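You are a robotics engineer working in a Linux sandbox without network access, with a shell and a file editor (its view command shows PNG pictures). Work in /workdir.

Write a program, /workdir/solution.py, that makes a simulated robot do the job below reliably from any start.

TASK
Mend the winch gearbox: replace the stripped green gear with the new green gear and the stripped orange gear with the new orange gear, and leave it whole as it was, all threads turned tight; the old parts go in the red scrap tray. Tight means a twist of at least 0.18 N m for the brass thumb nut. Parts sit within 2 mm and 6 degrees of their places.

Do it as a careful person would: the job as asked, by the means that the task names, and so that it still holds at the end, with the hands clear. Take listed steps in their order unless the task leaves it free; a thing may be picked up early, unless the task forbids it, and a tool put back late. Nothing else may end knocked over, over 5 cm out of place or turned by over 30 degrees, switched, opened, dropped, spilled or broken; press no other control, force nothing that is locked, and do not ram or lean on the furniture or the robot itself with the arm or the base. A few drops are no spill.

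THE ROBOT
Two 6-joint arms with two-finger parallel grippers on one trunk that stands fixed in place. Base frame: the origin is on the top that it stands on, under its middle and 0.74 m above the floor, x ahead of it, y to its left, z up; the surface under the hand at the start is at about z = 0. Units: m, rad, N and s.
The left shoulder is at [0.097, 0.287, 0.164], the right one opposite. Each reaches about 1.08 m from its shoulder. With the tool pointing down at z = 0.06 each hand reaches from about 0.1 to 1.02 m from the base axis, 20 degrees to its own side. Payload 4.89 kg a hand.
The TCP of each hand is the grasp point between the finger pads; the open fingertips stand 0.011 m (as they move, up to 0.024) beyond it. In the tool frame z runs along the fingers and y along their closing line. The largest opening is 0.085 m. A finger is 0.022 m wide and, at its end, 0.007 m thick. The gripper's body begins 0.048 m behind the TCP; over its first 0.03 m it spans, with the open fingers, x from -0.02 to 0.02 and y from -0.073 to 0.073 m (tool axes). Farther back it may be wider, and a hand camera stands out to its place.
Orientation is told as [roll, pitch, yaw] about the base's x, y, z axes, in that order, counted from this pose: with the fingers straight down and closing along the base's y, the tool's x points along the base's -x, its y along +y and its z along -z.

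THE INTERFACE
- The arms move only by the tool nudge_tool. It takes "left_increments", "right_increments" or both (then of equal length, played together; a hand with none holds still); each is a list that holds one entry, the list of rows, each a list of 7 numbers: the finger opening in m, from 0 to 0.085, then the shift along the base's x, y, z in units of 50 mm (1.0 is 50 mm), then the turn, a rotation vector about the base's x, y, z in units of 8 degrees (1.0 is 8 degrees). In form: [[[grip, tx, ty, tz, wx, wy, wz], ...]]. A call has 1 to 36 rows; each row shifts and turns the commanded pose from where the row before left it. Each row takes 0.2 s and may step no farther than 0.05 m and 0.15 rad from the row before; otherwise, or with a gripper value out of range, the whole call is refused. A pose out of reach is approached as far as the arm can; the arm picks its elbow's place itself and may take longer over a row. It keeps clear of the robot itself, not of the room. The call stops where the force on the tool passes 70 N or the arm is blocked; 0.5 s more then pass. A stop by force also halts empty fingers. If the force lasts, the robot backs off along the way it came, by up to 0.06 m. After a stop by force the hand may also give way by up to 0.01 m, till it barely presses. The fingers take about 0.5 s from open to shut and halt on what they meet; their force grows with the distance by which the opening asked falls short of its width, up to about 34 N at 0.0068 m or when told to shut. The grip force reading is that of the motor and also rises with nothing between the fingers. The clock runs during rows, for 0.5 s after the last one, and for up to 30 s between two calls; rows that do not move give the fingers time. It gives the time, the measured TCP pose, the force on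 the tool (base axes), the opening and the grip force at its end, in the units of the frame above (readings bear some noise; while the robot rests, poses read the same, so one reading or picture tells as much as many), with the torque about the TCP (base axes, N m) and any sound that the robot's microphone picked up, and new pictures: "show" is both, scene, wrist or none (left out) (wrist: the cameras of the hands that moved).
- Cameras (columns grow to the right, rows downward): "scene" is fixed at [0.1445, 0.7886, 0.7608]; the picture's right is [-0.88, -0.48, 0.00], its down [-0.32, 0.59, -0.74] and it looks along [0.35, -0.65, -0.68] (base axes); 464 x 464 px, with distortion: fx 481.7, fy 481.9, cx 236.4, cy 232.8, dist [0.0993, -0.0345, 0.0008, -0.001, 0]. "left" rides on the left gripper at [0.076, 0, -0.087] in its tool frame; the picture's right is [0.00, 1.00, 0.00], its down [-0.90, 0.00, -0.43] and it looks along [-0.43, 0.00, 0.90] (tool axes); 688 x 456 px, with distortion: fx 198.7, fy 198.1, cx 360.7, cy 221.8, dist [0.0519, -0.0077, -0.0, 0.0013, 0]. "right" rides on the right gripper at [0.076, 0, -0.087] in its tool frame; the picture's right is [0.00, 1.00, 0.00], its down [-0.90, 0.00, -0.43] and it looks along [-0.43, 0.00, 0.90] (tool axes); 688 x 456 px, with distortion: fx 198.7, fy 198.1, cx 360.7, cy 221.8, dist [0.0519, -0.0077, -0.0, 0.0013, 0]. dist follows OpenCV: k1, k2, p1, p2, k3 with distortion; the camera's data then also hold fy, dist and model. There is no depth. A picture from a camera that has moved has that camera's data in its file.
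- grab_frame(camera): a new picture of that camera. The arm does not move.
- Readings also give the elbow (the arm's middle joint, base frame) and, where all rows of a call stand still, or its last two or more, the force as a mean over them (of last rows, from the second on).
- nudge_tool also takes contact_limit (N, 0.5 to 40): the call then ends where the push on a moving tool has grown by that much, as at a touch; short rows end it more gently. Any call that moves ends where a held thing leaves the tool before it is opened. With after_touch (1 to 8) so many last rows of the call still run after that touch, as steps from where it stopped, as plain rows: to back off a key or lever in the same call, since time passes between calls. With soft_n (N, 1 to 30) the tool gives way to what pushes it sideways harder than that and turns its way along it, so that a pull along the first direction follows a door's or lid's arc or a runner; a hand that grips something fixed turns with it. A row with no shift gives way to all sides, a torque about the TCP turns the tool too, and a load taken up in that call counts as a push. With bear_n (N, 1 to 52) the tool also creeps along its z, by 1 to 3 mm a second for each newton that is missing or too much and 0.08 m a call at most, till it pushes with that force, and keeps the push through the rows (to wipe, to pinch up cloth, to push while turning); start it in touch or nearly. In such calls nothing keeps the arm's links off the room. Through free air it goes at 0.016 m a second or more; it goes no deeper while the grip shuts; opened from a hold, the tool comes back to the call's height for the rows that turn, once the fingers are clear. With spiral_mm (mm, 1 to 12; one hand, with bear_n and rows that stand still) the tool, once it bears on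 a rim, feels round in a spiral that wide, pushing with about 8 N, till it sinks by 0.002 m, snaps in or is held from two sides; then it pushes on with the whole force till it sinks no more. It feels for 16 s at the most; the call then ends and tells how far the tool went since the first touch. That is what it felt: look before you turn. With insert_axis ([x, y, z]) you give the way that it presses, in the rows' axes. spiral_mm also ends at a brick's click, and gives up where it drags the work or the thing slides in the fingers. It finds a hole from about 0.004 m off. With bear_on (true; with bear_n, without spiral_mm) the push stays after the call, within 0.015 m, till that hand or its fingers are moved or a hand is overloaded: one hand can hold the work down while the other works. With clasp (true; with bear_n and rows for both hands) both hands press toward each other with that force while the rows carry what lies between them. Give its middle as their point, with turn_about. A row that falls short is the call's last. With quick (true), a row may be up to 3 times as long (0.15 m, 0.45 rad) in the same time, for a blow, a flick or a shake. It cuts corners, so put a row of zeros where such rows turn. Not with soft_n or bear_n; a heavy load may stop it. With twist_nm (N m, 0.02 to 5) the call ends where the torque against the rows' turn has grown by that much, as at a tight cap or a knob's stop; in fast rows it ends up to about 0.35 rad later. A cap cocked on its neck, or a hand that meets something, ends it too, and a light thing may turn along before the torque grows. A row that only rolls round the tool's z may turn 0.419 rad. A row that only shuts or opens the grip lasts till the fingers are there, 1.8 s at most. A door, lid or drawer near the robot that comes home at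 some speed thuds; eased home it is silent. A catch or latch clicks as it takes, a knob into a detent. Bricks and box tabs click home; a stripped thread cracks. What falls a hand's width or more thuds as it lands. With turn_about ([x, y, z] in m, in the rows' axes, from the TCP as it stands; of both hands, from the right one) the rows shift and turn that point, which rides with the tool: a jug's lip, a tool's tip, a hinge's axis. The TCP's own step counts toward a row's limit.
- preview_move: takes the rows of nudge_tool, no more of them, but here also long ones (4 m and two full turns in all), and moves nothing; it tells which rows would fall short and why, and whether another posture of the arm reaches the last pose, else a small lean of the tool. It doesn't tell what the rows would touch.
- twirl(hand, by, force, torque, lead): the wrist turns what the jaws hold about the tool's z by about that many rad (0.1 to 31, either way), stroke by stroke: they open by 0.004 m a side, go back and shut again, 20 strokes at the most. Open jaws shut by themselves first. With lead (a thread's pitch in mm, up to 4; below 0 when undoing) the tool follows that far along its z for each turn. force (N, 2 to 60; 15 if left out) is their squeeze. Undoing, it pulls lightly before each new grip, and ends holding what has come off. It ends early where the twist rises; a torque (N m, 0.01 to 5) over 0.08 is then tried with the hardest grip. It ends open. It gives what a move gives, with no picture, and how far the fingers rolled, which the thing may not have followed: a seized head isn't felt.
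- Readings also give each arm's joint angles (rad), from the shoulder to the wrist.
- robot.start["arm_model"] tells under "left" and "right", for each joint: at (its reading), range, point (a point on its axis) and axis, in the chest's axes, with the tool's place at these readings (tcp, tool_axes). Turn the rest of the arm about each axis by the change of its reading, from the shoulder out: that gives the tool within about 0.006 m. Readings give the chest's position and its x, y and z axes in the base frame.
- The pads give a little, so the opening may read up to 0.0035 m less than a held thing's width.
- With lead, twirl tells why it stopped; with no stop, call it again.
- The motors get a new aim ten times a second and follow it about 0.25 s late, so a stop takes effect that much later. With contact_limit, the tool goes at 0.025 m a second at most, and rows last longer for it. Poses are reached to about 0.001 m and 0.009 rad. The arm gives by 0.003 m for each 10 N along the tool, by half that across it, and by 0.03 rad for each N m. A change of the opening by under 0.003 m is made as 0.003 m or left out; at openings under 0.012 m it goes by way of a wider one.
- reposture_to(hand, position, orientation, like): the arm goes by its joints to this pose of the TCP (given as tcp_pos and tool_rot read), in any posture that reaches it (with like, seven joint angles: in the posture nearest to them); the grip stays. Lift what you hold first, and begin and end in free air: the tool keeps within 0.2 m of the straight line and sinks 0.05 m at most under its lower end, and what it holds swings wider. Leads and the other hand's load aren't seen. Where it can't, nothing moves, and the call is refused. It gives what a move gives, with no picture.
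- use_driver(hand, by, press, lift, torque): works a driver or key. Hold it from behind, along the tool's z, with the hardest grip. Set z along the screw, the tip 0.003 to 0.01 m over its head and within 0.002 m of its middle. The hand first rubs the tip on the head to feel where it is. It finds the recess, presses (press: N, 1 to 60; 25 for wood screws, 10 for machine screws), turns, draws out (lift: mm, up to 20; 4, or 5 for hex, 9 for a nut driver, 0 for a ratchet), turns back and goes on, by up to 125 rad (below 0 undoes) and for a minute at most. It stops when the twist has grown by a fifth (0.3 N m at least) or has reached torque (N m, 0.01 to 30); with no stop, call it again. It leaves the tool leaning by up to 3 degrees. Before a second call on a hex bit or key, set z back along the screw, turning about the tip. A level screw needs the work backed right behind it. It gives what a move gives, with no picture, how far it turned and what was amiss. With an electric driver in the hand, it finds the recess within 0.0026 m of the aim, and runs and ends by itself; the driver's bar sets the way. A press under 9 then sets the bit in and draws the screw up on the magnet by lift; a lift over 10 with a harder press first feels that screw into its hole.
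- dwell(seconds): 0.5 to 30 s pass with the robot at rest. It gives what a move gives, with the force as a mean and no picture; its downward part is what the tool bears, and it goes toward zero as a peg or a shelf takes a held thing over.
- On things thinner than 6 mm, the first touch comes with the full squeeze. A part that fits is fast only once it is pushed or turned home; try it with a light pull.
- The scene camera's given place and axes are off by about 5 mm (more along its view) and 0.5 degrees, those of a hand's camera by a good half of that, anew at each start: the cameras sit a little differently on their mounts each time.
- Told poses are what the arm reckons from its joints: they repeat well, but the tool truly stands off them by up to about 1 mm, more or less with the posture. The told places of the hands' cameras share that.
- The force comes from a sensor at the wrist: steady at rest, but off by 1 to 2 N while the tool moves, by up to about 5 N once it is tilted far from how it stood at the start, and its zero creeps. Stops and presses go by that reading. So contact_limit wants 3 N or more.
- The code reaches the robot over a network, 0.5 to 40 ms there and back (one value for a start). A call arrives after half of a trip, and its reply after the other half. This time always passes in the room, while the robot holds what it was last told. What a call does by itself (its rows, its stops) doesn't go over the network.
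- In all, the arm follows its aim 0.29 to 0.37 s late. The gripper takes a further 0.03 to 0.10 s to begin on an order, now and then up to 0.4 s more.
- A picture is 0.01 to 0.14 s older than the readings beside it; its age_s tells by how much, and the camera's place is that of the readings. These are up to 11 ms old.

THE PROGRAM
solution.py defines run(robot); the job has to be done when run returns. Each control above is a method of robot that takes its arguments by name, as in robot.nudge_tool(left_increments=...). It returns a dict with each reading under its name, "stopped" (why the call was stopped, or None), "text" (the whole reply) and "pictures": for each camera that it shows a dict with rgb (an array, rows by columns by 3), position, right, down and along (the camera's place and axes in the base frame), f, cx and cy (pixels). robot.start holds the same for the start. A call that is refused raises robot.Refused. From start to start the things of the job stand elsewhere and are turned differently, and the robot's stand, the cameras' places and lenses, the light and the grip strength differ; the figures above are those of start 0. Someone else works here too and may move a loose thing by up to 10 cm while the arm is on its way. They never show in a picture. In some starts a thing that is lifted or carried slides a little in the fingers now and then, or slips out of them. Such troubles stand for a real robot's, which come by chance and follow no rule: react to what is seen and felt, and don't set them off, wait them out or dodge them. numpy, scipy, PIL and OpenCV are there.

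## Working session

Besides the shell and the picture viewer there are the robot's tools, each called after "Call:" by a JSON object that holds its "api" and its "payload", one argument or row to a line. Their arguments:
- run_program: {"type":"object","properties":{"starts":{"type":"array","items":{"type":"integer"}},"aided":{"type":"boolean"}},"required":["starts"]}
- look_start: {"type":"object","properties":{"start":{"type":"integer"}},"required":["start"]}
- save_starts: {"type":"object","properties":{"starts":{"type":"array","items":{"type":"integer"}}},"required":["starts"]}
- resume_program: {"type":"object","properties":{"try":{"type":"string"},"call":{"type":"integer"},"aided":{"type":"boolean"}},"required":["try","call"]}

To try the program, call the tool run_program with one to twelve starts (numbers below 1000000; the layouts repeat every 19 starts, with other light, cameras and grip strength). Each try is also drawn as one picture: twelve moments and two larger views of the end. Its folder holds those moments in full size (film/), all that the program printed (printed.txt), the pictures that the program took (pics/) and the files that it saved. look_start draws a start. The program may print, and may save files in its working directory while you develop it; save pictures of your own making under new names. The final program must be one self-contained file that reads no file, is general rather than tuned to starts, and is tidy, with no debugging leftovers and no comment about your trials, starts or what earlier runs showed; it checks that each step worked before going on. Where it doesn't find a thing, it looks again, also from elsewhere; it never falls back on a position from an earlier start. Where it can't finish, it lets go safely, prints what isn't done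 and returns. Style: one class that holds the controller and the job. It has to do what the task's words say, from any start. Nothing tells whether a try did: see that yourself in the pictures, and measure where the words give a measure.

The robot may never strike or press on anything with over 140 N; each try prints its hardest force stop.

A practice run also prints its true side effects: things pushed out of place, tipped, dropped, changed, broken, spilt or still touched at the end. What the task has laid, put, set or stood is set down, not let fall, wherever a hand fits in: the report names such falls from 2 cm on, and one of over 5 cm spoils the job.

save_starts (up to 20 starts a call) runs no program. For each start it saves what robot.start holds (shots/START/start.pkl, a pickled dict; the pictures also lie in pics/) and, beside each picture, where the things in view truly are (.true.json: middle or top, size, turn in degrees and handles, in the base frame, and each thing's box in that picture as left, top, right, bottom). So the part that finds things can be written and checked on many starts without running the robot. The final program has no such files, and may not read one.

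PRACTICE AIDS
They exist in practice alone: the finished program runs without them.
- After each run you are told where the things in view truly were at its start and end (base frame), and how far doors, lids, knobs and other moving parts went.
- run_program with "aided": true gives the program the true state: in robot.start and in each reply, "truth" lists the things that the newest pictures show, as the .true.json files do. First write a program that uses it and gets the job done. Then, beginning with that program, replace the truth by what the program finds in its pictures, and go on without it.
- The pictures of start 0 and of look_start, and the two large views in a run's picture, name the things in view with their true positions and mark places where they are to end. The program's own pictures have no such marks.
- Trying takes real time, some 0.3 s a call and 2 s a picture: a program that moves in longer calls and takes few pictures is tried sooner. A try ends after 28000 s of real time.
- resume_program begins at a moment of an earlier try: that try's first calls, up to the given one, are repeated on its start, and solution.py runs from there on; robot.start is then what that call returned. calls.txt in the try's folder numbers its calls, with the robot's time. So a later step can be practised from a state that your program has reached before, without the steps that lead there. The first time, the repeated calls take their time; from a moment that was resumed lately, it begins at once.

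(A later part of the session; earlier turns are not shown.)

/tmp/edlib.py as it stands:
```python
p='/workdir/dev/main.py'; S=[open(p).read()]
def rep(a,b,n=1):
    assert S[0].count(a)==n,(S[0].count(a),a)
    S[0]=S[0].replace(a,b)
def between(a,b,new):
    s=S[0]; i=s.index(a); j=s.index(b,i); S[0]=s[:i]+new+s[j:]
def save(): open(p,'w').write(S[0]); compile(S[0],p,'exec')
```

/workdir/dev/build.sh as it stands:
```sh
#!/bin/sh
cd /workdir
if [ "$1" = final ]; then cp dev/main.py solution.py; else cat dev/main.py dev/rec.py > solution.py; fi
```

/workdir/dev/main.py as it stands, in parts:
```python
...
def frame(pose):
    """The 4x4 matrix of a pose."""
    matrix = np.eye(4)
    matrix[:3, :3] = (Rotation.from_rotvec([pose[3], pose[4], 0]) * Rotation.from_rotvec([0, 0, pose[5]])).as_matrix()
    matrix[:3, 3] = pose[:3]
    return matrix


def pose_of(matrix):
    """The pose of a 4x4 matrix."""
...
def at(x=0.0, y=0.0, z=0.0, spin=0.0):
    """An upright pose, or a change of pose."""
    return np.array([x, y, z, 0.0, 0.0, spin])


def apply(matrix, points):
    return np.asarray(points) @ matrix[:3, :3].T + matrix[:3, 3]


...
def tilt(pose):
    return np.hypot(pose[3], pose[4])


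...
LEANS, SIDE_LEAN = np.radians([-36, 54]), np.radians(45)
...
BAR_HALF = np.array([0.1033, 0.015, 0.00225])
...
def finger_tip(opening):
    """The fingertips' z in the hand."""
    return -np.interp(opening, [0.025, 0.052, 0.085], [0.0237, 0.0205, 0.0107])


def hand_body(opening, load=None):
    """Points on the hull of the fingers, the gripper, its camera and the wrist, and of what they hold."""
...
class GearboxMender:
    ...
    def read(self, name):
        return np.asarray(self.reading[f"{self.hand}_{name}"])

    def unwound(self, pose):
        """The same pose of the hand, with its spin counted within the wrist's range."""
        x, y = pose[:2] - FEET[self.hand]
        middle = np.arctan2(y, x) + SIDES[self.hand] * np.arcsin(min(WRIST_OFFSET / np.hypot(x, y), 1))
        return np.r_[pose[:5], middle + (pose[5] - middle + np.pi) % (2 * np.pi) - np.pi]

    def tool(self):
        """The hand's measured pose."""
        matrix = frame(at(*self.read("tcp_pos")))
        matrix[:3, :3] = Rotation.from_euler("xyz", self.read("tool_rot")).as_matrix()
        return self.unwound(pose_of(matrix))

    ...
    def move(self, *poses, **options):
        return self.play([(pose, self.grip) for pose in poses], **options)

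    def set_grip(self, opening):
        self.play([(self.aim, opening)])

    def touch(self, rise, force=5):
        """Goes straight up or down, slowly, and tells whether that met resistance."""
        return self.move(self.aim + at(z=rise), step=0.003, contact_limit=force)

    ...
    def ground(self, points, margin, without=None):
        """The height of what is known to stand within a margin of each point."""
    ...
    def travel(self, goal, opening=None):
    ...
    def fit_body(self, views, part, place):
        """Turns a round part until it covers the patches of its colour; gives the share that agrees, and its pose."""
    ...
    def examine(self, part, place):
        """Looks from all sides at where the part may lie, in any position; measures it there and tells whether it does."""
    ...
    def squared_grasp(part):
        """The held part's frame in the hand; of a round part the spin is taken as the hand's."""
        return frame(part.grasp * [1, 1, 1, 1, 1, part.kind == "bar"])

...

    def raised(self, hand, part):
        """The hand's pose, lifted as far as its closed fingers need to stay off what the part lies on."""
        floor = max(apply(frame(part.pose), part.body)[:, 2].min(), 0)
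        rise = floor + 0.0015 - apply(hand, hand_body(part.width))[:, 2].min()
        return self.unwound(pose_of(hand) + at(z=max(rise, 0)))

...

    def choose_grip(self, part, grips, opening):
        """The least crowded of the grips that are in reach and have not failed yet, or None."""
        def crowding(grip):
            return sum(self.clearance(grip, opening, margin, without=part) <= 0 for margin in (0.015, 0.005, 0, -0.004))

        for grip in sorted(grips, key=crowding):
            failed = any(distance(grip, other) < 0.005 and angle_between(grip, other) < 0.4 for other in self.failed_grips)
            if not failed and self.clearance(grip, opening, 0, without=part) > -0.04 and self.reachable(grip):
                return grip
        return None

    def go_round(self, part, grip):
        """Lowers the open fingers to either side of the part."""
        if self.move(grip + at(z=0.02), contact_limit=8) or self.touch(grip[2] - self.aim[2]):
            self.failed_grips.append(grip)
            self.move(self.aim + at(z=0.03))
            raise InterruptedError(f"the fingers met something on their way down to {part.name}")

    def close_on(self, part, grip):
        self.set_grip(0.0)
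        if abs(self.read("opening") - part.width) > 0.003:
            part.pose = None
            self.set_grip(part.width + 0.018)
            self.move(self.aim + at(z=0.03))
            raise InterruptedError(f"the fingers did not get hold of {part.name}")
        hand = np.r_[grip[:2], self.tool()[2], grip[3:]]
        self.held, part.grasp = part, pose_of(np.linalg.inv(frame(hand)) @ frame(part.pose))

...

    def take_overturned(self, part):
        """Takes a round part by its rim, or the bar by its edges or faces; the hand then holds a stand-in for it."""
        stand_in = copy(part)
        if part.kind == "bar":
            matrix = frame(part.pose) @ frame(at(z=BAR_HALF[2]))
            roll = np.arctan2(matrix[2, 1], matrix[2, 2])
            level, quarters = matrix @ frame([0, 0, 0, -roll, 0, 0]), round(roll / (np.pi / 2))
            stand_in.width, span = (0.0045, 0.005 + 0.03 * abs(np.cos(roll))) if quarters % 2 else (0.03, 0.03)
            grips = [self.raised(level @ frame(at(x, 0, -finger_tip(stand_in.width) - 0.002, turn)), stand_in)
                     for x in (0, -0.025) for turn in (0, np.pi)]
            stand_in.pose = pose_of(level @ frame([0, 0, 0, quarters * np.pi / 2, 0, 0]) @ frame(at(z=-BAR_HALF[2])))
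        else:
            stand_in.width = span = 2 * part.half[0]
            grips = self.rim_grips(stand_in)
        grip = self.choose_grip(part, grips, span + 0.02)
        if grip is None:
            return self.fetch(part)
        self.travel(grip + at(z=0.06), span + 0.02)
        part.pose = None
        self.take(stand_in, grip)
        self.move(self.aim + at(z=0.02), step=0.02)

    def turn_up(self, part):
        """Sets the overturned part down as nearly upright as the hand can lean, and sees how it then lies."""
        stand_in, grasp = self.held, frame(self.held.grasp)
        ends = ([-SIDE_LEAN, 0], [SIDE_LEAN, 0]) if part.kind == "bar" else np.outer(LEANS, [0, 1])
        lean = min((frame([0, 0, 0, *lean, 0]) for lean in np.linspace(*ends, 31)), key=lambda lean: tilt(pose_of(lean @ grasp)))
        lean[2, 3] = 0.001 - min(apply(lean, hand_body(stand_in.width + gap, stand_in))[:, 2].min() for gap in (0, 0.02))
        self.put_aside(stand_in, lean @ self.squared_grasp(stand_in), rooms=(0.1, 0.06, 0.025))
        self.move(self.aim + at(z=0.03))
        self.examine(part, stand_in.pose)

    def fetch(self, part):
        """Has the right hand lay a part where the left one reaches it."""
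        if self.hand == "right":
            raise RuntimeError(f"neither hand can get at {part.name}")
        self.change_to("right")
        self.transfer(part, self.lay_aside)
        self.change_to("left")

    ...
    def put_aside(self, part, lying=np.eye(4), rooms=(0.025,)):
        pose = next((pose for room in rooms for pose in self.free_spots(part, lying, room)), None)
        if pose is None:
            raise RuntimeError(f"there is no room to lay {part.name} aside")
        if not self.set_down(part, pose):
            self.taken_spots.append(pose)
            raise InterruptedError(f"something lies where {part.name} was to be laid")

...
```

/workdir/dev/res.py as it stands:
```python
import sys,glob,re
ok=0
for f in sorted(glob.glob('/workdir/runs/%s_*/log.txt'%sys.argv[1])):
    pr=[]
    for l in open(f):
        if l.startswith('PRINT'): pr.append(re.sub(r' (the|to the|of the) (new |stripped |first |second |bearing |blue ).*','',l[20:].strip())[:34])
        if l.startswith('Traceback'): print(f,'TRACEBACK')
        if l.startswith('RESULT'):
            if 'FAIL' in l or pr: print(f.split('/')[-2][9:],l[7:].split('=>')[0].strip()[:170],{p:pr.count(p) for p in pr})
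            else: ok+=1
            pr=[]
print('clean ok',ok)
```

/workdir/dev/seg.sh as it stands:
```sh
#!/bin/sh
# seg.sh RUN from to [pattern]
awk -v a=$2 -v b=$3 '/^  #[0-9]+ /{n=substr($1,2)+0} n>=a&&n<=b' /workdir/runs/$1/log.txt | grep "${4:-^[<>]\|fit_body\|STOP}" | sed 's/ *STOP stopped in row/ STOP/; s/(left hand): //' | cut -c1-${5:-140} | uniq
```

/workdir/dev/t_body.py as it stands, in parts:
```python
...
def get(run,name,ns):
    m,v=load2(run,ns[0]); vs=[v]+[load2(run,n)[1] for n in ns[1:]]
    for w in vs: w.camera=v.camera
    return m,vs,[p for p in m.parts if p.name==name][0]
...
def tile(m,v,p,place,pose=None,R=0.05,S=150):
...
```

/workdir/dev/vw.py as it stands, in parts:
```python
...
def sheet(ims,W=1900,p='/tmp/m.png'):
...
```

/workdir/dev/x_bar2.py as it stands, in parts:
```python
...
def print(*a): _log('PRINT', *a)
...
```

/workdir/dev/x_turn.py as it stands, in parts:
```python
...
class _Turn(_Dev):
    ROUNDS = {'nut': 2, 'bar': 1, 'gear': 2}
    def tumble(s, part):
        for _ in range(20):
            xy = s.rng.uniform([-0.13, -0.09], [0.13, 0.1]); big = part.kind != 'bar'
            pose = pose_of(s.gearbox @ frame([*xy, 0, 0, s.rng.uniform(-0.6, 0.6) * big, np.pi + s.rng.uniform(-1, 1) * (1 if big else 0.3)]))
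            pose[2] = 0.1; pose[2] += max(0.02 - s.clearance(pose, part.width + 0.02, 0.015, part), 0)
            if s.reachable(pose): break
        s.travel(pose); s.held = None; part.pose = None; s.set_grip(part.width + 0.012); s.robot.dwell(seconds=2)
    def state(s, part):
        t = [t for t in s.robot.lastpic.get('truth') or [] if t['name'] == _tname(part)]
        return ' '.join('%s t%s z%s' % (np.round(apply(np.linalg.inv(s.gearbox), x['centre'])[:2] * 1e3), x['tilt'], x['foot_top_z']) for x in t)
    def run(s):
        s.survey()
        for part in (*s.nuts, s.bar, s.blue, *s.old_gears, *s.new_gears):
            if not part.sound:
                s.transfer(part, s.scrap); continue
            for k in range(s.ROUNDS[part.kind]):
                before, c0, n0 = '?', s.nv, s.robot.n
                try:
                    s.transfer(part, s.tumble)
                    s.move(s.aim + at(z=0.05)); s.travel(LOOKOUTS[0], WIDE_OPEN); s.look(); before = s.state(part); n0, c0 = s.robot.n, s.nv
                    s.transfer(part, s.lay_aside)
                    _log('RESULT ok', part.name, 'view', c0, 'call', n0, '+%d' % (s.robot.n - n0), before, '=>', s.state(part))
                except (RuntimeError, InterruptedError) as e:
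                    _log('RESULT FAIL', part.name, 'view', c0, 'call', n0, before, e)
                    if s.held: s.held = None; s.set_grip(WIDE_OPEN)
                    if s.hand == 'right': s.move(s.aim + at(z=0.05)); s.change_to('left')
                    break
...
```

View /tmp/m.png

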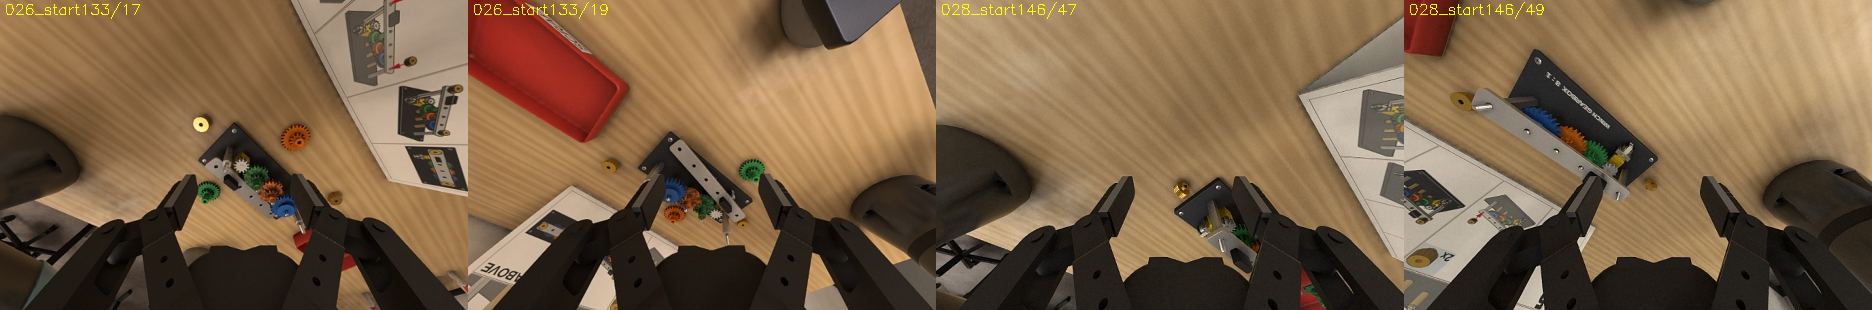

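```bash
cd /tmp; cat > e6.py <<'E'
from edlib import *
between('''    def go_round(self, part, grip):''','''    def close_on(self, part, grip):''','''    def go_round(self, part, grip):
        """Lowers the open fingers to either side of the part."""
        if not self.move(grip + at(z=0.02), contact_limit=8):
            self.touch(grip[2] - self.aim[2])
        if self.tool()[2] > grip[2] + 0.003:
            self.failed_grips.append(grip)
            self.move(self.aim + at(z=0.03))
            raise InterruptedError(f"the fingers met something on their way down to {part.name}")

''')
between('''    def raised(self, hand, part):''','''    def choose_grip(self''','''    def raised(self, hand, part, width):
        """The hand's pose, lifted as far as its fingers, closed to a width, need to stay off what the part lies on."""
        floor = max(apply(frame(part.pose), part.body)[:, 2].min(), 0)
        rise = floor + 0.0015 - apply(hand, hand_body(width))[:, 2].min()
        return self.unwound(pose_of(hand) + at(z=max(rise, 0)))

    def rim_grips(self, wheel):
        """The hand's poses on an overturned round part: those that can turn it the farthest first, plain ones last."""
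        width = 2 * wheel.half[0]
        rim = wheel.body[np.hypot(*wheel.body.T[:2]) > wheel.half[0] - 0.001]
        middle = apply(frame(wheel.pose), rim.mean(0))
        leaning = np.arctan2(-wheel.pose[3], wheel.pose[4])
        grips = []
        for way, limit, back in ((0, LEANS[1], -LEANS[0]), (np.pi, LEANS[0], LEANS[1])):
            for turn in np.radians(sorted(range(-90, 90, 15), key=abs)):
                square = turn == 0 or np.sin(tilt(wheel.pose)) < 0.2
                for share in (1.0, 0.7, 0.4, 0.0) if square else (0.0,):
                    hand = (frame(at(*middle, leaning + way + turn)) @ frame([0, 0, 0, 0, share * limit, 0])
                            @ frame(at(z=-finger_tip(width) - 0.006)))
                    merit = min(abs(share * limit) + back, tilt(wheel.pose)) if square else -np.cos(turn)
                    grips.append((merit, -share, self.raised(hand, wheel, width)))
        return [grip for *_, grip in sorted(grips, key=lambda grip: grip[:2], reverse=True)]

    @staticmethod
    def unrolled(bar):
        """The frame of the bar's middle without its roll, and that roll."""
        matrix = frame(bar.pose) @ frame(at(z=BAR_HALF[2]))
        roll = np.arctan2(matrix[2, 1], matrix[2, 2])
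        return matrix @ frame([0, 0, 0, -roll, 0, 0]), roll

    def edge_grips(self, bar):
        """The hand's poses across the bar, clear of its handle."""
        level, _ = self.unrolled(bar)
        return [self.raised(level @ frame(at(x, 0, -finger_tip(0) - 0.002, turn)), bar, 0)
                for x in (0, -0.025) for turn in (0, np.pi)]

''')
between('''    def take_overturned(self, part):''','''    def fetch(self, part):''','''    def take_overturned(self, part):
        """Takes a part that has no usual grip; the hand then holds a stand-in, which is the part as it now hangs."""
        grips, span = (self.edge_grips(part), 0.03) if part.kind == "bar" else (self.rim_grips(part), 2 * part.half[0])
        grip = self.choose_grip(part, grips, span + 0.02)
        if grip is None:
            return self.fetch(part)
        self.travel(grip + at(z=0.06), span + 0.02)
        stand_in, part.pose = copy(part), None
        self.go_round(part, grip)
        self.set_grip(0.0)
        stand_in.width = max(self.read("opening"), 2 * BAR_HALF[2])
        if part.kind == "bar":
            level, roll = self.unrolled(stand_in)
            roll = np.pi * (np.sign(roll) / 2 if stand_in.width < span / 2 else round(roll / np.pi))
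            stand_in.pose = pose_of(level @ frame([0, 0, 0, roll, 0, 0]) @ frame(at(z=-BAR_HALF[2])))
        elif abs(frame(grip)[:3, 1] @ frame(stand_in.pose)[:3, 2]) > 0.22 or abs(stand_in.width - span) > 0.003:
            upright = at(*stand_in.pose[:3], grip[5])
            stand_in.body, stand_in.pose = apply(np.linalg.inv(frame(upright)) @ frame(stand_in.pose), part.body), upright
        self.close_on(stand_in, grip)
        self.move(self.aim + at(z=0.02), step=0.02)

    def turn_up(self, part):
        """Sets the stand-in down in the open, as nearly upright as the hand can lean, and sees how the part then lies."""
        stand_in, grasp = self.held, frame(self.held.grasp)
        ends = ([-SIDE_LEAN, 0], [SIDE_LEAN, 0]) if part.kind == "bar" else np.outer(LEANS, [0, 1])
        lean = min((frame([0, 0, 0, *lean, 0]) for lean in np.linspace(*ends, 31)), key=lambda lean: tilt(pose_of(lean @ grasp)))
        lean[2, 3] = 0.001 - min(apply(lean, hand_body(stand_in.width + gap, stand_in))[:, 2].min() for gap in (0, 0.02))
        self.put_aside(stand_in, lean @ self.squared_grasp(stand_in), rooms=(0.1, 0.06, 0.025))
        self.move(self.aim + at(z=0.03))
        self.examine(part, stand_in.pose)

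''')
save()
E
python3 e6.py; cd /workdir; dev/build.sh; grep -n "" runs/028_start146/calls.txt | sed -n '358,364p' | cut -c1-150; dev/seg.sh 028_start159 300 603 '^[<>]\|STOP\|T brass\|VIEW\|fit n' 190 | grep -B22 -A25 "did not run down" | head -80
```

```text
358:358 652.9 s nudge_tool
359:359 654.0 s nudge_tool
360:360 655.0 s nudge_tool
361:361 656.5 s nudge_tool
362:362 657.5 s nudge_tool
363:363 659.0 s nudge_tool
364:364 659.9 s nudge_tool
> pick_up the second nut (call 427)
    VIEW 46
> measure  the second nut (call 431)
      fit n52 0.85 [350.5 -121.3 0.0 | 0.0 0.0 -90.0]
< measure True [350.5 -121.3 0.0 | 0.0 0.0 -90.0]
> close_on the second nut [350.5 -121.3 26.5 | -0.0 0.0 -90.0] (call 433)
> fit_on the second nut (call 435)
> inspect the second nut (call 436)
      T brass thumb nut [0.28, -0.054, 0.102] 145.0 1 [0.094, 0.11]
    VIEW 47
      fit n52 0.92 [-1.0 0.1 -26.6 | 0.0 0.0 0.0]
      fit n52 0.92 [-0.8 0.1 -26.7 | 0.0 -0.4 0.0]
< inspect  [-1.0 0.1 -26.6 | 0.0 0.0 0.0]
> slide_down the second nut 0.077 (call 439)
  #440 t=790.4 l n5 contac=6 [280.3 -55.1 110.2 | -0.2 0.1 -48.1] F [-0.3, 0.4, 0.6] Mz -0.01 op 0.026 41.8 STOP 4 the force on the tool changed by as much as was asked; the commanded pose n
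> screw_on the second nut (call 442)
> measure_on_pin the second nut (call 506)
      T brass thumb nut [0.28, -0.055, 0.084] 48.0 0 [0.077, 0.092]
    VIEW 48
      fit n52 0.75 [279.9 -54.7 76.7 | 0.0 0.0 -90.0]
      fit n52 0.75 [279.8 -54.8 76.4 | 0.0 0.0 -90.0]
< measure_on_pin True [279.9 -54.7 76.5 | -0.0 0.0 -90.0]
<! screw_on InterruptedError('the second nut did not run down its thread')
<! fit_on InterruptedError('the second nut did not run down its thread')
> measure_on_pin the second nut (call 509)
      T brass thumb nut [0.28, 0.124, 0.078] 127.0 0 [0.071, 0.086]
    VIEW 49
      fit n52 0.87 [279.9 -54.7 76.4 | 0.0 0.0 -90.0]
      fit n52 0.81 [280.0 -54.3 77.0 | 0.0 0.0 -90.0]
< measure_on_pin True [279.9 -54.7 76.7 | -0.0 0.0 -90.0]
> lift_off the second nut (call 512)
> unscrew the second nut (call 512)
> close_on the second nut [279.9 -54.7 103.5 | -0.0 0.0 -90.0] (call 524)
> fit_on the second nut (call 526)
> inspect the second nut (call 527)
      T brass thumb nut [0.28, -0.055, 0.102] 69.0 1 [0.094, 0.109]
    VIEW 50
      fit n52 0.92 [-0.2 0.1 -27.2 | 0.0 0.0 0.0]
      fit n52 0.94 [-0.0 0.0 -27.4 | 0.0 -0.1 -0.0]
< inspect  [-0.2 0.1 -27.2 | 0.0 0.0 0.0]
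> slide_down the second nut 0.077 (call 530)
  #531 t=986.0 l n5 contac=6 [279.9 -55.1 110.1 | 0.0 0.3 -48.2] F [-0.1, 0.7, -0.8] Mz 0.01 op 0.0252 41.8 STOP 5 the force on the tool changed by as much as was asked; the commanded pose n
  #532 t=991.2 l n2 bear_n=6 spiral=3 [279.5 -54.3 104.4 | 0.0 -0.3 -48.2] F [0.2, 0.2, 0.8] Mz 0.01 op 0.0252 42.2 STOP 2 it sank and bears again, or is held from two sides; the commanded p
> screw_on the second nut (call 533)
> measure_on_pin the second nut (call 587)
      T brass thumb nut [0.28, -0.055, 0.078] 49.0 0 [0.071, 0.086]
    VIEW 51
      fit n52 0.77 [279.9 -54.7 70.2 | 0.0 0.0 -90.0]
      fit n52 0.77 [279.9 -54.8 70.0 | 0.0 0.0 -90.0]
```

Call:
{"api": "run_program", "payload": {
  "starts": [146],
  "aided": true
}}

```text
start 146: the program ran to its end; ended at 1008 s after 555 calls; force stops 0; side effects: none; picture: runs/029_start146/film.png
truly, at the start (base frame, m): bearing bar middle [0.28, 0.034, 0.076], turned -90.0 degrees; green gear middle [0.381, 0.21, 0.017], turned 120.0 degrees; orange gear middle [0.14, 0.27, 0.013], turned 115.0 degrees; blue gear middle [0.28, -0.015, 0.057], turned -90.0 degrees; brass thumb nut middle [0.28, 0.124, 0.078], turned -90.0 degrees; brass thumb nut middle [0.28, -0.055, 0.078], turned -90.0 degrees; stripped green gear middle [0.282, 0.058, 0.048], turned -90.0 degrees; stripped orange gear middle [0.282, 0.022, 0.053], turned -90.0 degrees; red scrap tray inside top [0.26, -0.25, 0.004], turned -90.0 degrees; gearbox leaflet middle [0.55, -0.03, 0.133], turned -92.0 degrees
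truly, at the end (base frame, m): bearing bar middle [0.28, 0.034, 0.076], turned -90.0 degrees; green gear middle [0.28, 0.058, 0.048], turned 121.0 degrees; orange gear middle [0.28, 0.022, 0.053], turned 136.0 degrees; blue gear middle [0.28, -0.014, 0.057], turned -85.0 degrees; brass thumb nut middle [0.28, 0.124, 0.078], turned 126.0 degrees; brass thumb nut middle [0.28, -0.055, 0.078], turned 124.0 degrees; stripped green gear middle [0.285, -0.25, 0.021], turned -90.0 degrees; stripped orange gear middle [0.241, -0.207, 0.017], turned -90.0 degrees; red scrap tray inside top [0.26, -0.25, 0.004], turned -90.0 degrees; gearbox leaflet middle [0.55, -0.03, 0.133], turned -92.0 degrees
Trying again: the bearing bar slipped out of the fingers.
The gearbox is mended.
clock 1007.8 calls 555
```

```bash
cd /workdir; dev/seg.sh 029_start146 300 470 '^[<>]\|fit_bo\|STOP\|T brass' 150 | awk '/slipped/{f=1} f' | head -40; sed -i "s/ROUNDS = {'nut': 2, 'bar': 1, 'gear': 2}/ROUNDS = {'nut': 3, 'bar': 0, 'gear': 2}/; s/xy = s.rng.uniform(\[-0.13, -0.09\], \[0.13, 0.1\])/xy = s.rng.uniform([-0.16, -0.08], [0.16, 0.09])/; s/s.rng.uniform(-0.6, 0.6) \* big/s.rng.uniform(-0.4, 0.4) * big/; s/^            for k in range(s.ROUNDS/            if part.kind == 'bar': s.transfer(part, s.lay_aside)\n&/" dev/x_turn.py; cat dev/main.py dev/rec.py dev/x_turn.py > solution.py; python3 -m py_compile solution.py
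```

```text
<! fit_on InterruptedError('the bearing bar slipped out of the fingers')
> locate the bearing bar (call 341)
> measure_on_pin the bearing bar (call 342)
< measure_on_pin False None
> search the bearing bar (call 345)
> examine the bearing bar [357.1 39.9 0.0 | 0.0 0.0 0.0] (call 348)
< examine True [358.3 42.1 -0.6 | -0.1 1.2 91.4]
> pick_up the bearing bar (call 364)
> measure  the bearing bar (call 368)
< measure True [358.2 42.6 -0.6 | -0.6 0.7 91.4]
> close_on the bearing bar [357.4 90.7 30.5 | -0.6 0.7 91.4] (call 370)
> fit_on the bearing bar (call 372)
> inspect the bearing bar (call 373)
< inspect  [-48.0 0.2 -31.0 | -0.0 0.0 -0.1]
> slide_down the bearing bar 0.066 (call 376)
> let_go (call 377)
> measure_on_pin the bearing bar (call 379)
< measure_on_pin True [279.9 34.5 66.0 | -0.0 0.0 90.0]
> transfer the first nut fit_on (call 382)
> pick_up the first nut (call 382)
> measure  the first nut (call 386)
< measure True [279.9 189.1 0.0 | 0.0 0.0 -90.2]
> close_on the first nut [279.9 189.1 26.5 | -0.0 0.0 -90.0] (call 388)
> fit_on the first nut (call 390)
> inspect the first nut (call 391)
      T brass thumb nut [0.281, 0.123, 0.102] 145.0 2 [0.094, 0.11]
< inspect  [-0.3 0.1 -25.5 | 0.0 0.0 -0.2]
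> slide_down the first nut 0.077 (call 394)
  #395 t=696.1 l n5 contac=6 [279.9 124.0 109.7 | 0.1 -0.2 -48.3] F [0.1, 0.8, -0.1] Mz 0.0 op 0.0261 34.0 STOP 4 the force on the tool changed by as 
  #396 t=699.5 l n2 bear_n=6 spiral=3 [279.3 124.8 102.5 | 0.1 -0.3 -48.3] F [0.1, 0.3, 0.1] Mz 0.01 op 0.0261 33.9 STOP 2 it sank and bears again, or
  #397 t=700.7 l n1 contac=6 [279.3 124.8 102.5 | 0.1 -0.2 -48.3] F [0.0, 0.3, 0.1] Mz 0.01 op 0.0261 34.2 STOP 1 the force on the tool changed by as 
> screw_on the first nut (call 397)
> measure_on_pin the first nut (call 451)
      T brass thumb nut [0.28, 0.124, 0.078] 131.0 0 [0.071, 0.086]
      T brass thumb nut [0.351, -0.121, 0.008] 105.0 0 [0.0, 0.015]
< measure_on_pin True [280.0 123.8 71.0 | -0.0 0.0 -90.0]
> tighten the first nut (call 454)
> measure_on_pin the first nut (call 464)
      T brass thumb nut [0.28, 0.124, 0.078] 126.0 0 [0.071, 0.086]
< measure_on_pin True [280.0 123.8 71.0 | -0.0 0.0 -90.0]
```

Call:
{"api": "run_program", "payload": {
  "starts": [160,161,162,163,164,165],
  "aided": true
}}

```text
start 160: the program ran to its end; ended at 1954 s after 1394 calls; force stops 0; side effects: none; picture: runs/030_start160/film.png
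truly, at the start (base frame, m): bearing bar middle [0.33, 0.084, 0.076], turned -90.0 degrees; green gear middle [0.431, 0.147, 0.017], turned 80.0 degrees; orange gear middle [0.157, 0.048, 0.013], turned 43.0 degrees; blue gear middle [0.33, 0.035, 0.057], turned -90.0 degrees; brass thumb nut middle [0.33, 0.174, 0.078], turned -90.0 degrees; brass thumb nut middle [0.33, -0.005, 0.078], turned -90.0 degrees; stripped green gear middle [0.332, 0.108, 0.048], turned -90.0 degrees; stripped orange gear middle [0.332, 0.072, 0.053], turned -90.0 degrees; red scrap tray inside top [0.31, -0.2, 0.004], turned -90.0 degrees; gearbox leaflet middle [0.596, 0.187, 0.133], turned -93.0 degrees; red scrap tray middle [0.31, -0.2, 0.015], turned -90.0 degrees
truly, at the end (base frame, m): bearing bar middle [0.431, -0.01, 0.01], turned -90.0 degrees; green gear middle [0.351, 0.319, 0.017], turned 45.0 degrees; orange gear middle [0.45, 0.19, 0.013], turned 48.0 degrees; gearbox leaflet middle [0.597, 0.186, 0.133], turned -93.0 degrees; red scrap tray middle [0.31, -0.203, 0.015], turned -90.0 degrees

start 161: the program ran to its end; ended at 1192 s after 764 calls; force stops 0; side effects: none; picture: runs/030_start161/film.png
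truly, at the start (base frame, m): bearing bar middle [0.28, -0.065, 0.076], turned -90.0 degrees; green gear middle [0.365, -0.115, 0.017], turned 47.0 degrees; orange gear middle [0.332, 0.192, 0.013], turned -130.0 degrees; blue gear middle [0.28, -0.114, 0.057], turned -90.0 degrees; brass thumb nut middle [0.28, 0.024, 0.078], turned -90.0 degrees; brass thumb nut middle [0.28, -0.155, 0.078], turned -90.0 degrees; stripped green gear middle [0.282, -0.042, 0.048], turned -90.0 degrees; stripped orange gear middle [0.282, -0.078, 0.053], turned -90.0 degrees; red scrap tray inside top [0.26, -0.35, 0.004], turned -90.0 degrees; gearbox leaflet middle [0.556, -0.009, 0.133], turned -88.0 degrees; red scrap tray middle [0.26, -0.35, 0.015], turned -90.0 degrees
truly, at the end (base frame, m): bearing bar middle [0.401, 0.04, 0.01], turned -90.0 degrees; orange gear middle [0.411, -0.12, 0.013], turned -112.0 degrees; blue gear middle [0.007, -0.158, 0.008], turned 114.0 degrees; brass thumb nut middle [0.619, -0.438, 0.013], turned 128.0 degrees; brass thumb nut middle [0.17, -0.071, 0.008], turned 68.0 degrees; stripped green gear middle [0.283, -0.349, 0.021], turned -90.0 degrees; gearbox leaflet middle [0.556, -0.009, 0.133], turned -88.0 degrees; red scrap tray middle [0.26, -0.35, 0.015], turned -90.0 degrees

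start 162: the program ran to its end; ended at 1757 s after 1105 calls; force stops 0; side effects: gb nut0 on the floor; picture: runs/030_start162/film.png
truly, at the start (base frame, m): bearing bar middle [0.28, -0.115, 0.076], turned -90.0 degrees; green gear middle [0.135, -0.065, 0.017], turned 67.0 degrees; orange gear middle [0.377, -0.145, 0.013], turned 45.0 degrees; blue gear middle [0.28, -0.164, 0.057], turned -90.0 degrees; brass thumb nut middle [0.28, -0.026, 0.078], turned -90.0 degrees; brass thumb nut middle [0.28, -0.205, 0.078], turned -90.0 degrees; stripped green gear middle [0.282, -0.092, 0.048], turned -90.0 degrees; stripped orange gear middle [0.282, -0.128, 0.053], turned -90.0 degrees; red scrap tray inside top [0.26, -0.4, 0.004], turned -90.0 degrees; gearbox leaflet middle [0.561, -0.133, 0.133], turned -91.0 degrees; maze wall middle [0.432, -0.791, 0.018], turned -90.0 degrees; maze wall middle [0.386, -0.791, 0.018], turned -90.0 degrees; red scrap tray middle [0.26, -0.4, 0.015], turned -90.0 degrees; maze wall middle [0.34, -0.791, 0.018], turned -90.0 degrees; maze wall middle [0.294, -0.791, 0.018], turned -90.0 degrees
truly, at the end (base frame, m): bearing bar middle [0.16, -0.221, 0.01], turned -90.0 degrees; green gear middle [0.23, 0.059, 0.017], turned 48.0 degrees; orange gear middle [0.38, -0.101, 0.013], turned 166.0 degrees; blue gear middle [0.38, -0.231, 0.008], turned 59.0 degrees; stripped green gear middle [0.285, -0.4, 0.021], turned -90.0 degrees; stripped orange gear middle [0.24, -0.357, 0.017], turned -89.0 degrees; red scrap tray inside top [0.26, -0.4, 0.004], turned -90.0 degrees; gearbox leaflet middle [0.561, -0.133, 0.133], turned -91.0 degrees; red scrap tray middle [0.26, -0.4, 0.015], turned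 -90.0 degrees

start 163: the program ran to its end; ended at 2660 s after 1680 calls; force stops 0; side effects: none; picture: runs/030_start163/film.png
truly, at the start (base frame, m): bearing bar middle [0.33, -0.016, 0.076], turned -90.0 degrees; orange gear middle [0.383, 0.286, 0.013], turned 3.0 degrees; blue gear middle [0.33, -0.065, 0.057], turned -90.0 degrees; brass thumb nut middle [0.33, 0.074, 0.078], turned -90.0 degrees; brass thumb nut middle [0.33, -0.105, 0.078], turned -90.0 degrees; stripped green gear middle [0.332, 0.008, 0.048], turned -90.0 degrees; stripped orange gear middle [0.332, -0.028, 0.053], turned -90.0 degrees; red scrap tray inside top [0.31, -0.3, 0.004], turned -90.0 degrees; gearbox leaflet middle [0.575, 0.085, 0.133], turned -85.0 degrees; red scrap tray middle [0.31, -0.3, 0.015], turned -90.0 degrees
truly, at the end (base frame, m): bearing bar middle [0.22, -0.021, 0.01], turned -90.0 degrees; green gear middle [0.199, -0.181, 0.017], turned 45.0 degrees; orange gear middle [0.15, -0.061, 0.013], turned 60.0 degrees; blue gear middle [0.397, -0.078, 0.008], turned 78.0 degrees; brass thumb nut middle [0.29, 0.065, 0.023], turned -159.0 degrees; brass thumb nut middle [0.37, 0.439, 0.008], turned 5.0 degrees; stripped green gear middle [0.336, -0.301, 0.021], turned -90.0 degrees; stripped orange gear middle [0.29, -0.257, 0.017], turned -90.0 degrees; red scrap tray middle [0.31, -0.3, 0.015], turned -90.0 degrees; gearbox leaflet middle [0.575, 0.085, 0.133], turned -85.0 degrees

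start 164: the program ran to its end; ended at 1961 s after 1241 calls; force stops 0; side effects: none; picture: runs/030_start164/film.png
truly, at the start (base frame, m): bearing bar middle [0.33, -0.065, 0.076], turned -90.0 degrees; green gear middle [0.395, 0.108, 0.017], turned -56.0 degrees; orange gear middle [0.197, 0.096, 0.013], turned 167.0 degrees; blue gear middle [0.33, -0.114, 0.057], turned -90.0 degrees; brass thumb nut middle [0.33, 0.024, 0.078], turned -90.0 degrees; brass thumb nut middle [0.33, -0.155, 0.078], turned -90.0 degrees; stripped green gear middle [0.332, -0.042, 0.048], turned -90.0 degrees; stripped orange gear middle [0.332, -0.078, 0.053], turned -90.0 degrees; red scrap tray inside top [0.31, -0.35, 0.004], turned -90.0 degrees; gearbox leaflet middle [0.579, 0.044, 0.133], turned -91.0 degrees; red scrap tray middle [0.31, -0.35, 0.015], turned -90.0 degrees
truly, at the end (base frame, m): bearing bar middle [0.429, -0.071, 0.01], turned -90.0 degrees; green gear middle [0.248, 0.171, 0.017], turned -83.0 degrees; orange gear middle [0.339, 0.109, 0.013], turned 162.0 degrees; blue gear middle [0.179, -0.071, 0.008], turned 46.0 degrees; brass thumb nut middle [0.479, 0.363, 0.013], turned 1.0 degrees; brass thumb nut middle [0.31, -0.23, 0.008], turned -29.0 degrees; stripped green gear middle [0.335, -0.357, 0.021], turned -90.0 degrees; stripped orange gear middle [0.291, -0.312, 0.017], turned -90.0 degrees; red scrap tray inside top [0.31, -0.357, 0.004], turned -90.0 degrees; gearbox leaflet middle [0.58, 0.044, 0.133], turned -91.0 degrees

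start 165: the program ran to its end; ended at 1903 s after 1185 calls; force stops 0; side effects: none; picture: runs/030_start165/film.png
truly, at the start (base frame, m): bearing bar middle [0.28, 0.034, 0.076], turned -90.0 degrees; green gear middle [0.381, 0.21, 0.017], turned 120.0 degrees; orange gear middle [0.14, 0.27, 0.013], turned 115.0 degrees; blue gear middle [0.28, -0.015, 0.057], turned -90.0 degrees; brass thumb nut middle [0.28, 0.124, 0.078], turned -90.0 degrees; brass thumb nut middle [0.28, -0.055, 0.078], turned -90.0 degrees; stripped green gear middle [0.282, 0.058, 0.048], turned -90.0 degrees; stripped orange gear middle [0.282, 0.022, 0.053], turned -90.0 degrees; red scrap tray inside top [0.26, -0.25, 0.004], turned -90.0 degrees; gearbox leaflet middle [0.55, -0.03, 0.133], turned -92.0 degrees; red scrap tray middle [0.26, -0.25, 0.015], turned -90.0 degrees
truly, at the end (base frame, m): bearing bar middle [0.38, 0.04, 0.01], turned -90.0 degrees; green gear middle [0.16, -0.061, 0.017], turned 89.0 degrees; orange gear middle [0.3, 0.24, 0.013], turned 2.0 degrees; blue gear middle [0.37, -0.121, 0.008], turned 3.0 degrees; brass thumb nut middle [0.35, 0.35, 0.008], turned -120.0 degrees; brass thumb nut middle [0.25, 0.052, 0.018], turned 99.0 degrees; stripped green gear middle [0.289, -0.252, 0.021], turned -90.0 degrees; stripped orange gear middle [0.245, -0.208, 0.017], turned -90.0 degrees; red scrap tray inside top [0.264, -0.252, 0.004], turned -91.0 degrees; gearbox leaflet middle [0.55, -0.03, 0.133], turned -92.0 degrees
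```

```bash
cd /workdir; python3 dev/res.py 030
```

```text
160 ok the first nut view 51 call 351 +182 [-103.  -75.] t180 z[0.0, 0.015] [-90.   0.] t0 z[0.071, 0.086] {'the hand did not get to where it w': 1}
160 FAIL the second nut view 70 call 606 [-236. -160.] t0 z[0.0, 0.015] [353.  42.] t90 z[-0.001, 0.027] neither hand can get at the second nut {'the hand did not get to where it w': 11, 'something lies where': 1}
160 ok the new green gear view 136 call 1017 +145 [ 13. 129.] t126 z[-0.024, 0.055] {'the new green gear slipped out of ': 1}
161 FAIL the first nut view 8 call 94 [-373. -339.] t90 z[0.0, 0.026] [-90.  -0.] t0 z[0.071, 0.086] neither hand can get at the first nut {}
161 FAIL the blue gear view 62 call 424 [-93. 273.] t180 z[0.0, 0.016] neither hand can get at the blue gear {}
161 ok the new green gear view 88 call 549 +41 [-36.  85.] t14 z[0.0, 0.046] {'the new green gear is no longer wh': 1}
162 FAIL the first nut view 8 call 94 [1240.  353.] t90 z[-0.744, -0.71] [-90.   0.] t0 z[0.071, 0.086] neither hand can get at the first nut {}
162 ok the second nut view 49 call 351 +163 [1240.  353.] t90 z[-0.744, -0.71] [  34. -108.] t180 z[0.0, 0.015] {'the fingers did not get hold': 1, 'the second nut slipped out of the ': 1}
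162 ok the new orange gear view 159 call 1006 +41 [-119.   81.] t14 z[-0.001, 0.039] {'the new orange gear is no longer w': 1}
163 FAIL the first nut view 8 call 94 [86. 30.] t90 z[0.005, 0.04] [-89.  -0.] t0 z[0.071, 0.086] neither hand can get at the first nut {'the fingers met something on their': 3}
163 ok the second nut view 82 call 565 +132 [81. 40.] t90 z[0.009, 0.038] [110.  84.] t90 z[-0.002, 0.028] {'the fingers met something on their': 1}
163 FAIL the blue gear view 110 call 728 [-58. -71.] t180 z[0.0, 0.016] the blue gear could not be moved {'the fingers did not get hold': 16}
163 ok the new green gear view 228 call 1286 +164 [ -31. -112.] t125 z[-0.02, 0.051] {'the new green gear slipped out of ': 4}
164 FAIL the first nut view 10 call 100 [ 20. -80.] t180 z[0.0, 0.015] [-90.   1.] t0 z[0.071, 0.086] the first nut could not be moved {}
164 ok the second nut view 68 call 533 +41 [ 428. -148.] t90 z[-0.003, 0.029] [-148.  144.] t0 z[0.0, 0.015] {'the second nut slipped out of the ': 1}
164 ok the second nut view 86 call 624 +41 [ 428. -148.] t90 z[-0.003, 0.029] [-161.   23.] t0 z[0.0, 0.015] {'the second nut slipped out of the ': 1}
164 ok the new green gear view 148 call 989 +104 [ 115. -136.] t126 z[-0.024, 0.055] {'the new green gear slipped out of ': 2}
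164 ok the new orange gear view 171 call 1109 +76 [252.  32.] t0 z[0.0, 0.025] {'the new orange gear slipped out of': 1}
165 FAIL the second nut view 93 call 676 [315. -69.] t0 z[0.0, 0.015] [17. 30.] t0 z[0.01, 0.025] neither hand can get at the second nut {}
clean ok 40
```

```bash
cd /workdir; P='^> \(exam\|take\|turn\|pick\|close\|set_d\|fetch\)\|^<!\|^< exam\|fit_bo\|STOP'; echo 163blue; dev/seg.sh 030_start163 728 790 "$P\|T blue\|op 0.0[0-9]* 3" 140 | head -24; echo 164nut;  dev/seg.sh 030_start164 100 330 "$P\|T brass" 130 | grep -v "STOP\|close_on\|turn_up\|take_over\|> exam" | head -50
```

```text
163blue
> examine the blue gear [400.7 -74.9 0.0 | 0.0 0.0 0.0] (call 735)
      fit_body 0.80 [399.5 -74.4 7.7 | -2.0 6.3 0.8] tilt 7 cpu 0.6
< examine True [400.2 -74.0 6.7 | 0.4 0.7 -1.4]
> pick_up the blue gear (call 751)
> close_on the blue gear [399.9 -73.7 41.3 | 0.6 -0.8 -90.1] (call 757)
<! close_on InterruptedError('the fingers did not get hold of the blue gear')
<! pick_up InterruptedError('the fingers did not get hold of the blue gear')
> examine the blue gear [400.8 -74.4 0.0 | 0.0 0.0 0.0] (call 767)
      fit_body 0.76 [399.4 -74.6 8.2 | -3.9 6.2 0.6] tilt 7 cpu 0.6
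< examine True [400.3 -74.1 7.1 | 0.2 0.3 -1.6]
> pick_up the blue gear (call 783)
> close_on the blue gear [399.9 -73.5 41.1 | 1.0 -0.1 -90.1] (call 789)
164nut
      fit_body 0.99 [412.0 -45.5 14.7 | -171.4 54.9 -155.5] tilt 180 cpu 0.6
< examine True [412.0 -45.5 14.7 | -171.4 54.9 -155.5]
> set_down the first nut [190.0 -30.6 19.7 | -126.0 -0.1 150.0] (call 139)
      T brass thumb nut [0.189, -0.012, 0.008] 150.0 180 [0.0, 0.015]
      T brass thumb nut [0.33, -0.155, 0.078] -90.0 0 [0.071, 0.086]
      fit_body 0.98 [190.1 -12.8 14.6 | 105.3 146.0 108.4] tilt 180 cpu 0.6
< examine True [190.1 -12.8 14.6 | 105.3 146.0 108.4]
> set_down the first nut [150.0 -159.8 13.1 | 90.0 0.0 -90.0] (call 169)
      T brass thumb nut [0.159, -0.167, 0.013] -179.0 90 [0.0, 0.025]
      fit_body 0.76 [160.7 -179.3 11.9 | -89.9 -3.6 2.9] tilt 90 cpu 0.7
< examine True [160.7 -179.3 11.9 | -89.9 -3.6 2.9]
> set_down the first nut [460.0 368.0 2.3 | -0.0 -0.0 -90.0] (call 200)
      T brass thumb nut [0.459, 0.368, 0.008] 2.0 180 [0.0, 0.015]
      T brass thumb nut [0.33, -0.155, 0.078] -90.0 0 [0.071, 0.086]
      fit_body 0.98 [459.5 368.6 14.6 | 159.2 83.9 175.6] tilt 180 cpu 0.6
< examine True [459.5 368.6 14.6 | 159.2 83.9 175.6]
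> set_down the first nut [470.0 370.2 13.2 | 90.0 0.0 -90.0] (call 231)
      T brass thumb nut [0.478, 0.363, 0.013] 0.0 90 [-0.005, 0.03]
      fit_body 0.74 [479.8 352.8 11.9 | -89.8 -6.2 5.0] tilt 90 cpu 0.7
< examine True [479.8 352.8 11.9 | -89.8 -6.2 5.0]
> set_down the first nut [480.0 367.8 2.3 | -0.0 -0.0 -90.0] (call 260)
      T brass thumb nut [0.481, 0.368, 0.008] -120.0 180 [0.0, 0.015]
      T brass thumb nut [0.33, -0.155, 0.078] -90.0 0 [0.071, 0.086]
      fit_body 0.99 [481.3 368.8 14.6 | 126.5 -128.1 29.3] tilt 180 cpu 0.6
< examine True [481.3 368.8 14.6 | 126.5 -128.1 29.3]
> set_down the first nut [480.0 379.3 13.2 | 90.0 0.0 -90.0] (call 290)
      T brass thumb nut [0.483, 0.372, 0.013] 0.0 90 [-0.004, 0.03]
      fit_body 0.83 [483.4 361.4 12.0 | -89.9 4.7 -3.8] tilt 90 cpu 0.6
< examine True [483.4 361.4 12.0 | -89.9 4.7 -3.8]
> set_down the first nut [480.0 368.0 2.3 | -0.0 -0.0 -90.0] (call 319)
      T brass thumb nut [0.478, 0.369, 0.008] 118.0 180 [0.0, 0.015]
      T brass thumb nut [0.33, -0.155, 0.078] -90.0 0 [0.071, 0.086]
```

```bash
cd /workdir; cat dev/t_bar.py | head -30; dev/seg.sh 030_start164 169 260 '^> exam\|VIEW' | tr '\n' ' ' | sed 's/  */ /g'; echo; dev/seg.sh 030_start163 735 752 '^> exam\|VIEW' | tr '\n' ' ' | sed 's/  */ /g'
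```

```text
import sys; sys.path.insert(0,'/workdir/dev')
from t_body import *
def bar_cases(runs):
    for run,name,place,ns in cases(runs):
        if 'bar' in name:
            m,vs,p=get(run,name,ns); p.pose=None
            c=[t for v in vs for t in (v.truth or []) if t['name']=='bearing bar']
            yield run,ns,m,vs,p,place,(c[0] if c else None)
if __name__=='__main__':
    ims=[]; seen=set()
    for run,ns,m,vs,p,place,t in bar_cases(['024']):
        key=(run,str(t))
        if key in seen or t is None or distance(t['centre'],place)>0.06: continue
        seen.add(key)
        for v in vs: im=tile(m,v,p,place,R=0.13,S=220); cv2.putText(im,'%s/%d t%d'%(run[-4:-1],ns[0],t['tilt']),(2,12),0,0.4,(0,255,255)); ims.append(im)
        ims+=[im*0]*(4-len(vs))
    sheet(ims[:48],1770)
> examine the first nut [150.8 -160.7 13.1 | 0.0 0.0 9.1] (call 174) VIEW 21 VIEW 22 VIEW 23 VIEW 24 > examine the first nut [459.1 367.6 2.3 | 0.0 -0.0 -179.2] (call 206) VIEW 25 VIEW 26 VIEW 27 VIEW 28 > examine the first nut [469.5 370.1 13.2 | 0.0 0.0 103.1] (call 236) VIEW 29 VIEW 30 VIEW 31 VIEW 32 
 VIEW 113 VIEW 114 VIEW 115 VIEW 116 
```

```bash
cd /workdir; grep -n "def tile" -A16 dev/t_body.py; grep -n "def get" -A8 dev/t_body.py; cat > /tmp/t3.py <<'E'
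import sys; sys.path.insert(0,'/workdir/dev')
from t_body import *
import main
ims=[]
for run,name,ns,place in (('030_start164','the first nut',[21,22,23,24],at(0.151,-0.161)),('030_start164','the first nut',[29,30,31,32],at(0.47,0.37)),('030_start163','the blue gear',[113,114,115,116],at(0.4,-0.075))):
    m,vs,p=get(run,name,ns); p.pose=None
    L=[]; ls=main.least_squares
    def f(fn,x,args=(),**k):
        r=ls(fn,x,args=args,**k); L.append((r.cost/len(r.fun),r.x[:3].round(4)*1e3,r.x[5].round(4)*1e3,np.degrees(Rotation.from_rotvec([*args[0],0]).apply(Rotation.from_rotvec([*r.x[3:5],0]).apply([0,0,1]))).round()/57.3)); return r
    main.least_squares=f; r=m.fit_body(vs,p,place); main.least_squares=ls
    seen=set()
    for l in sorted(L,key=lambda l:l[0]):
        k=tuple(np.round(l[3]*2))
        if k not in seen: seen.add(k); print('%.2f'%l[0],l[1],l[2],l[3].round(2))
    print(r[0],P(r[1]),m.ground(r[1][:3],0.003))
    for v in vs: ims.append(tile(m,v,p,r[1],R=0.035 if 'nut' in name else 0.05,S=260))
sheet(ims,2100)
E
python3 /tmp/t3.py
```

```text
25:def tile(m,v,p,place,pose=None,R=0.05,S=150):
26-    pts=np.r_[place[:2],0.008]+grid(np.linspace(-R,R,S),np.linspace(-R,R,S))
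27-    im=np.clip(m.sample(v,m.project(v,pts))*v.camera.white,0,255).astype(np.uint8)
28-    mask=m.shows(v,pts,p.colour).astype(np.uint8)
29-    cv2.drawContours(im,cv2.findContours(mask,cv2.RETR_LIST,cv2.CHAIN_APPROX_NONE)[0],-1,(255,0,255),1)
30-    if pose is not None:
31-        q=(m.shadow(v,apply(frame(pose),p.body))-place[:2]+R)/(2*R)*(S-1)
32-        cv2.polylines(im,[cv2.convexHull(np.int32(q[:,::-1]*16))],True,(0,255,255),1,cv2.LINE_AA,4)
33-    return im
34-if __name__=='__main__':
35-    ims=[]
36-    for k,(run,name,place,ns) in enumerate(cases(sys.argv[1:])):
37-        m,vs,p=get(run,name,ns)
38-        if p.kind=='bar': continue
39-        t=truth(vs,p,place); q,pose=m.fit_body(vs,p,place)
40-        c=None if pose is None else apply(frame(pose),[0,0,p.body[:,2].max()/2])
41-        print(k,run[4:-1],ns[0],len(ns),name[4:],'q%.2f'%q,'' if pose is None else '%s t%.0f low %.0f'%(np.round(c*1e3),np.degrees(tilt(pose)),apply(frame(pose),p.body)[:,2].min()*1e3),'| true',t and (np.round(np.array(t['centre'])*1e3),t['tilt']))
16:def get(run,name,ns):
17-    m,v=load2(run,ns[0]); vs=[v]+[load2(run,n)[1] for n in ns[1:]]
18-    for w in vs: w.camera=v.camera
19-    return m,vs,[p for p in m.parts if p.name==name][0]
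20-def truth(vs,p,place):
21-    c=[t for v in vs for t in (v.truth or []) if t['name']==tname(p)]
22-    if not c: return None
23-    t=min(c,key=lambda t:distance(t['centre'],place))
24-    return t if distance(t['centre'],place)<0.04 else NoneTraceback (most recent call last):
  File "/tmp/t3.py", line 6, in <module>
    m,vs,p=get(run,name,ns); p.pose=None
           ~~~^^^^^^^^^^^^^
  File "/workdir/dev/t_body.py", line 17, in get
    m,v=load2(run,ns[0]); vs=[v]+[load2(run,n)[1] for n in ns[1:]]
        ~~~~~^^^^^^^^^^^
  File "/workdir/dev/t_hand.py", line 28, in load2
    try: return load(run,n)
                ~~~~^^^^^^^
  File "/workdir/dev/vw.py", line 8, in load
    d=pickle.load(open(glob.glob('/workdir/runs/%s*/v%03d.pkl'%(run,n))[0],'rb'))
                  ~~~~^^^^^^^^^^^^^^^^^^^^^^^^^^^^^^^^^^^^^^^^^^^^^^^^^^^^^^^^^^
FileNotFoundError: [Errno 2] No such file or directory: '/workdir/runs/030_start164v021.pkl'
```

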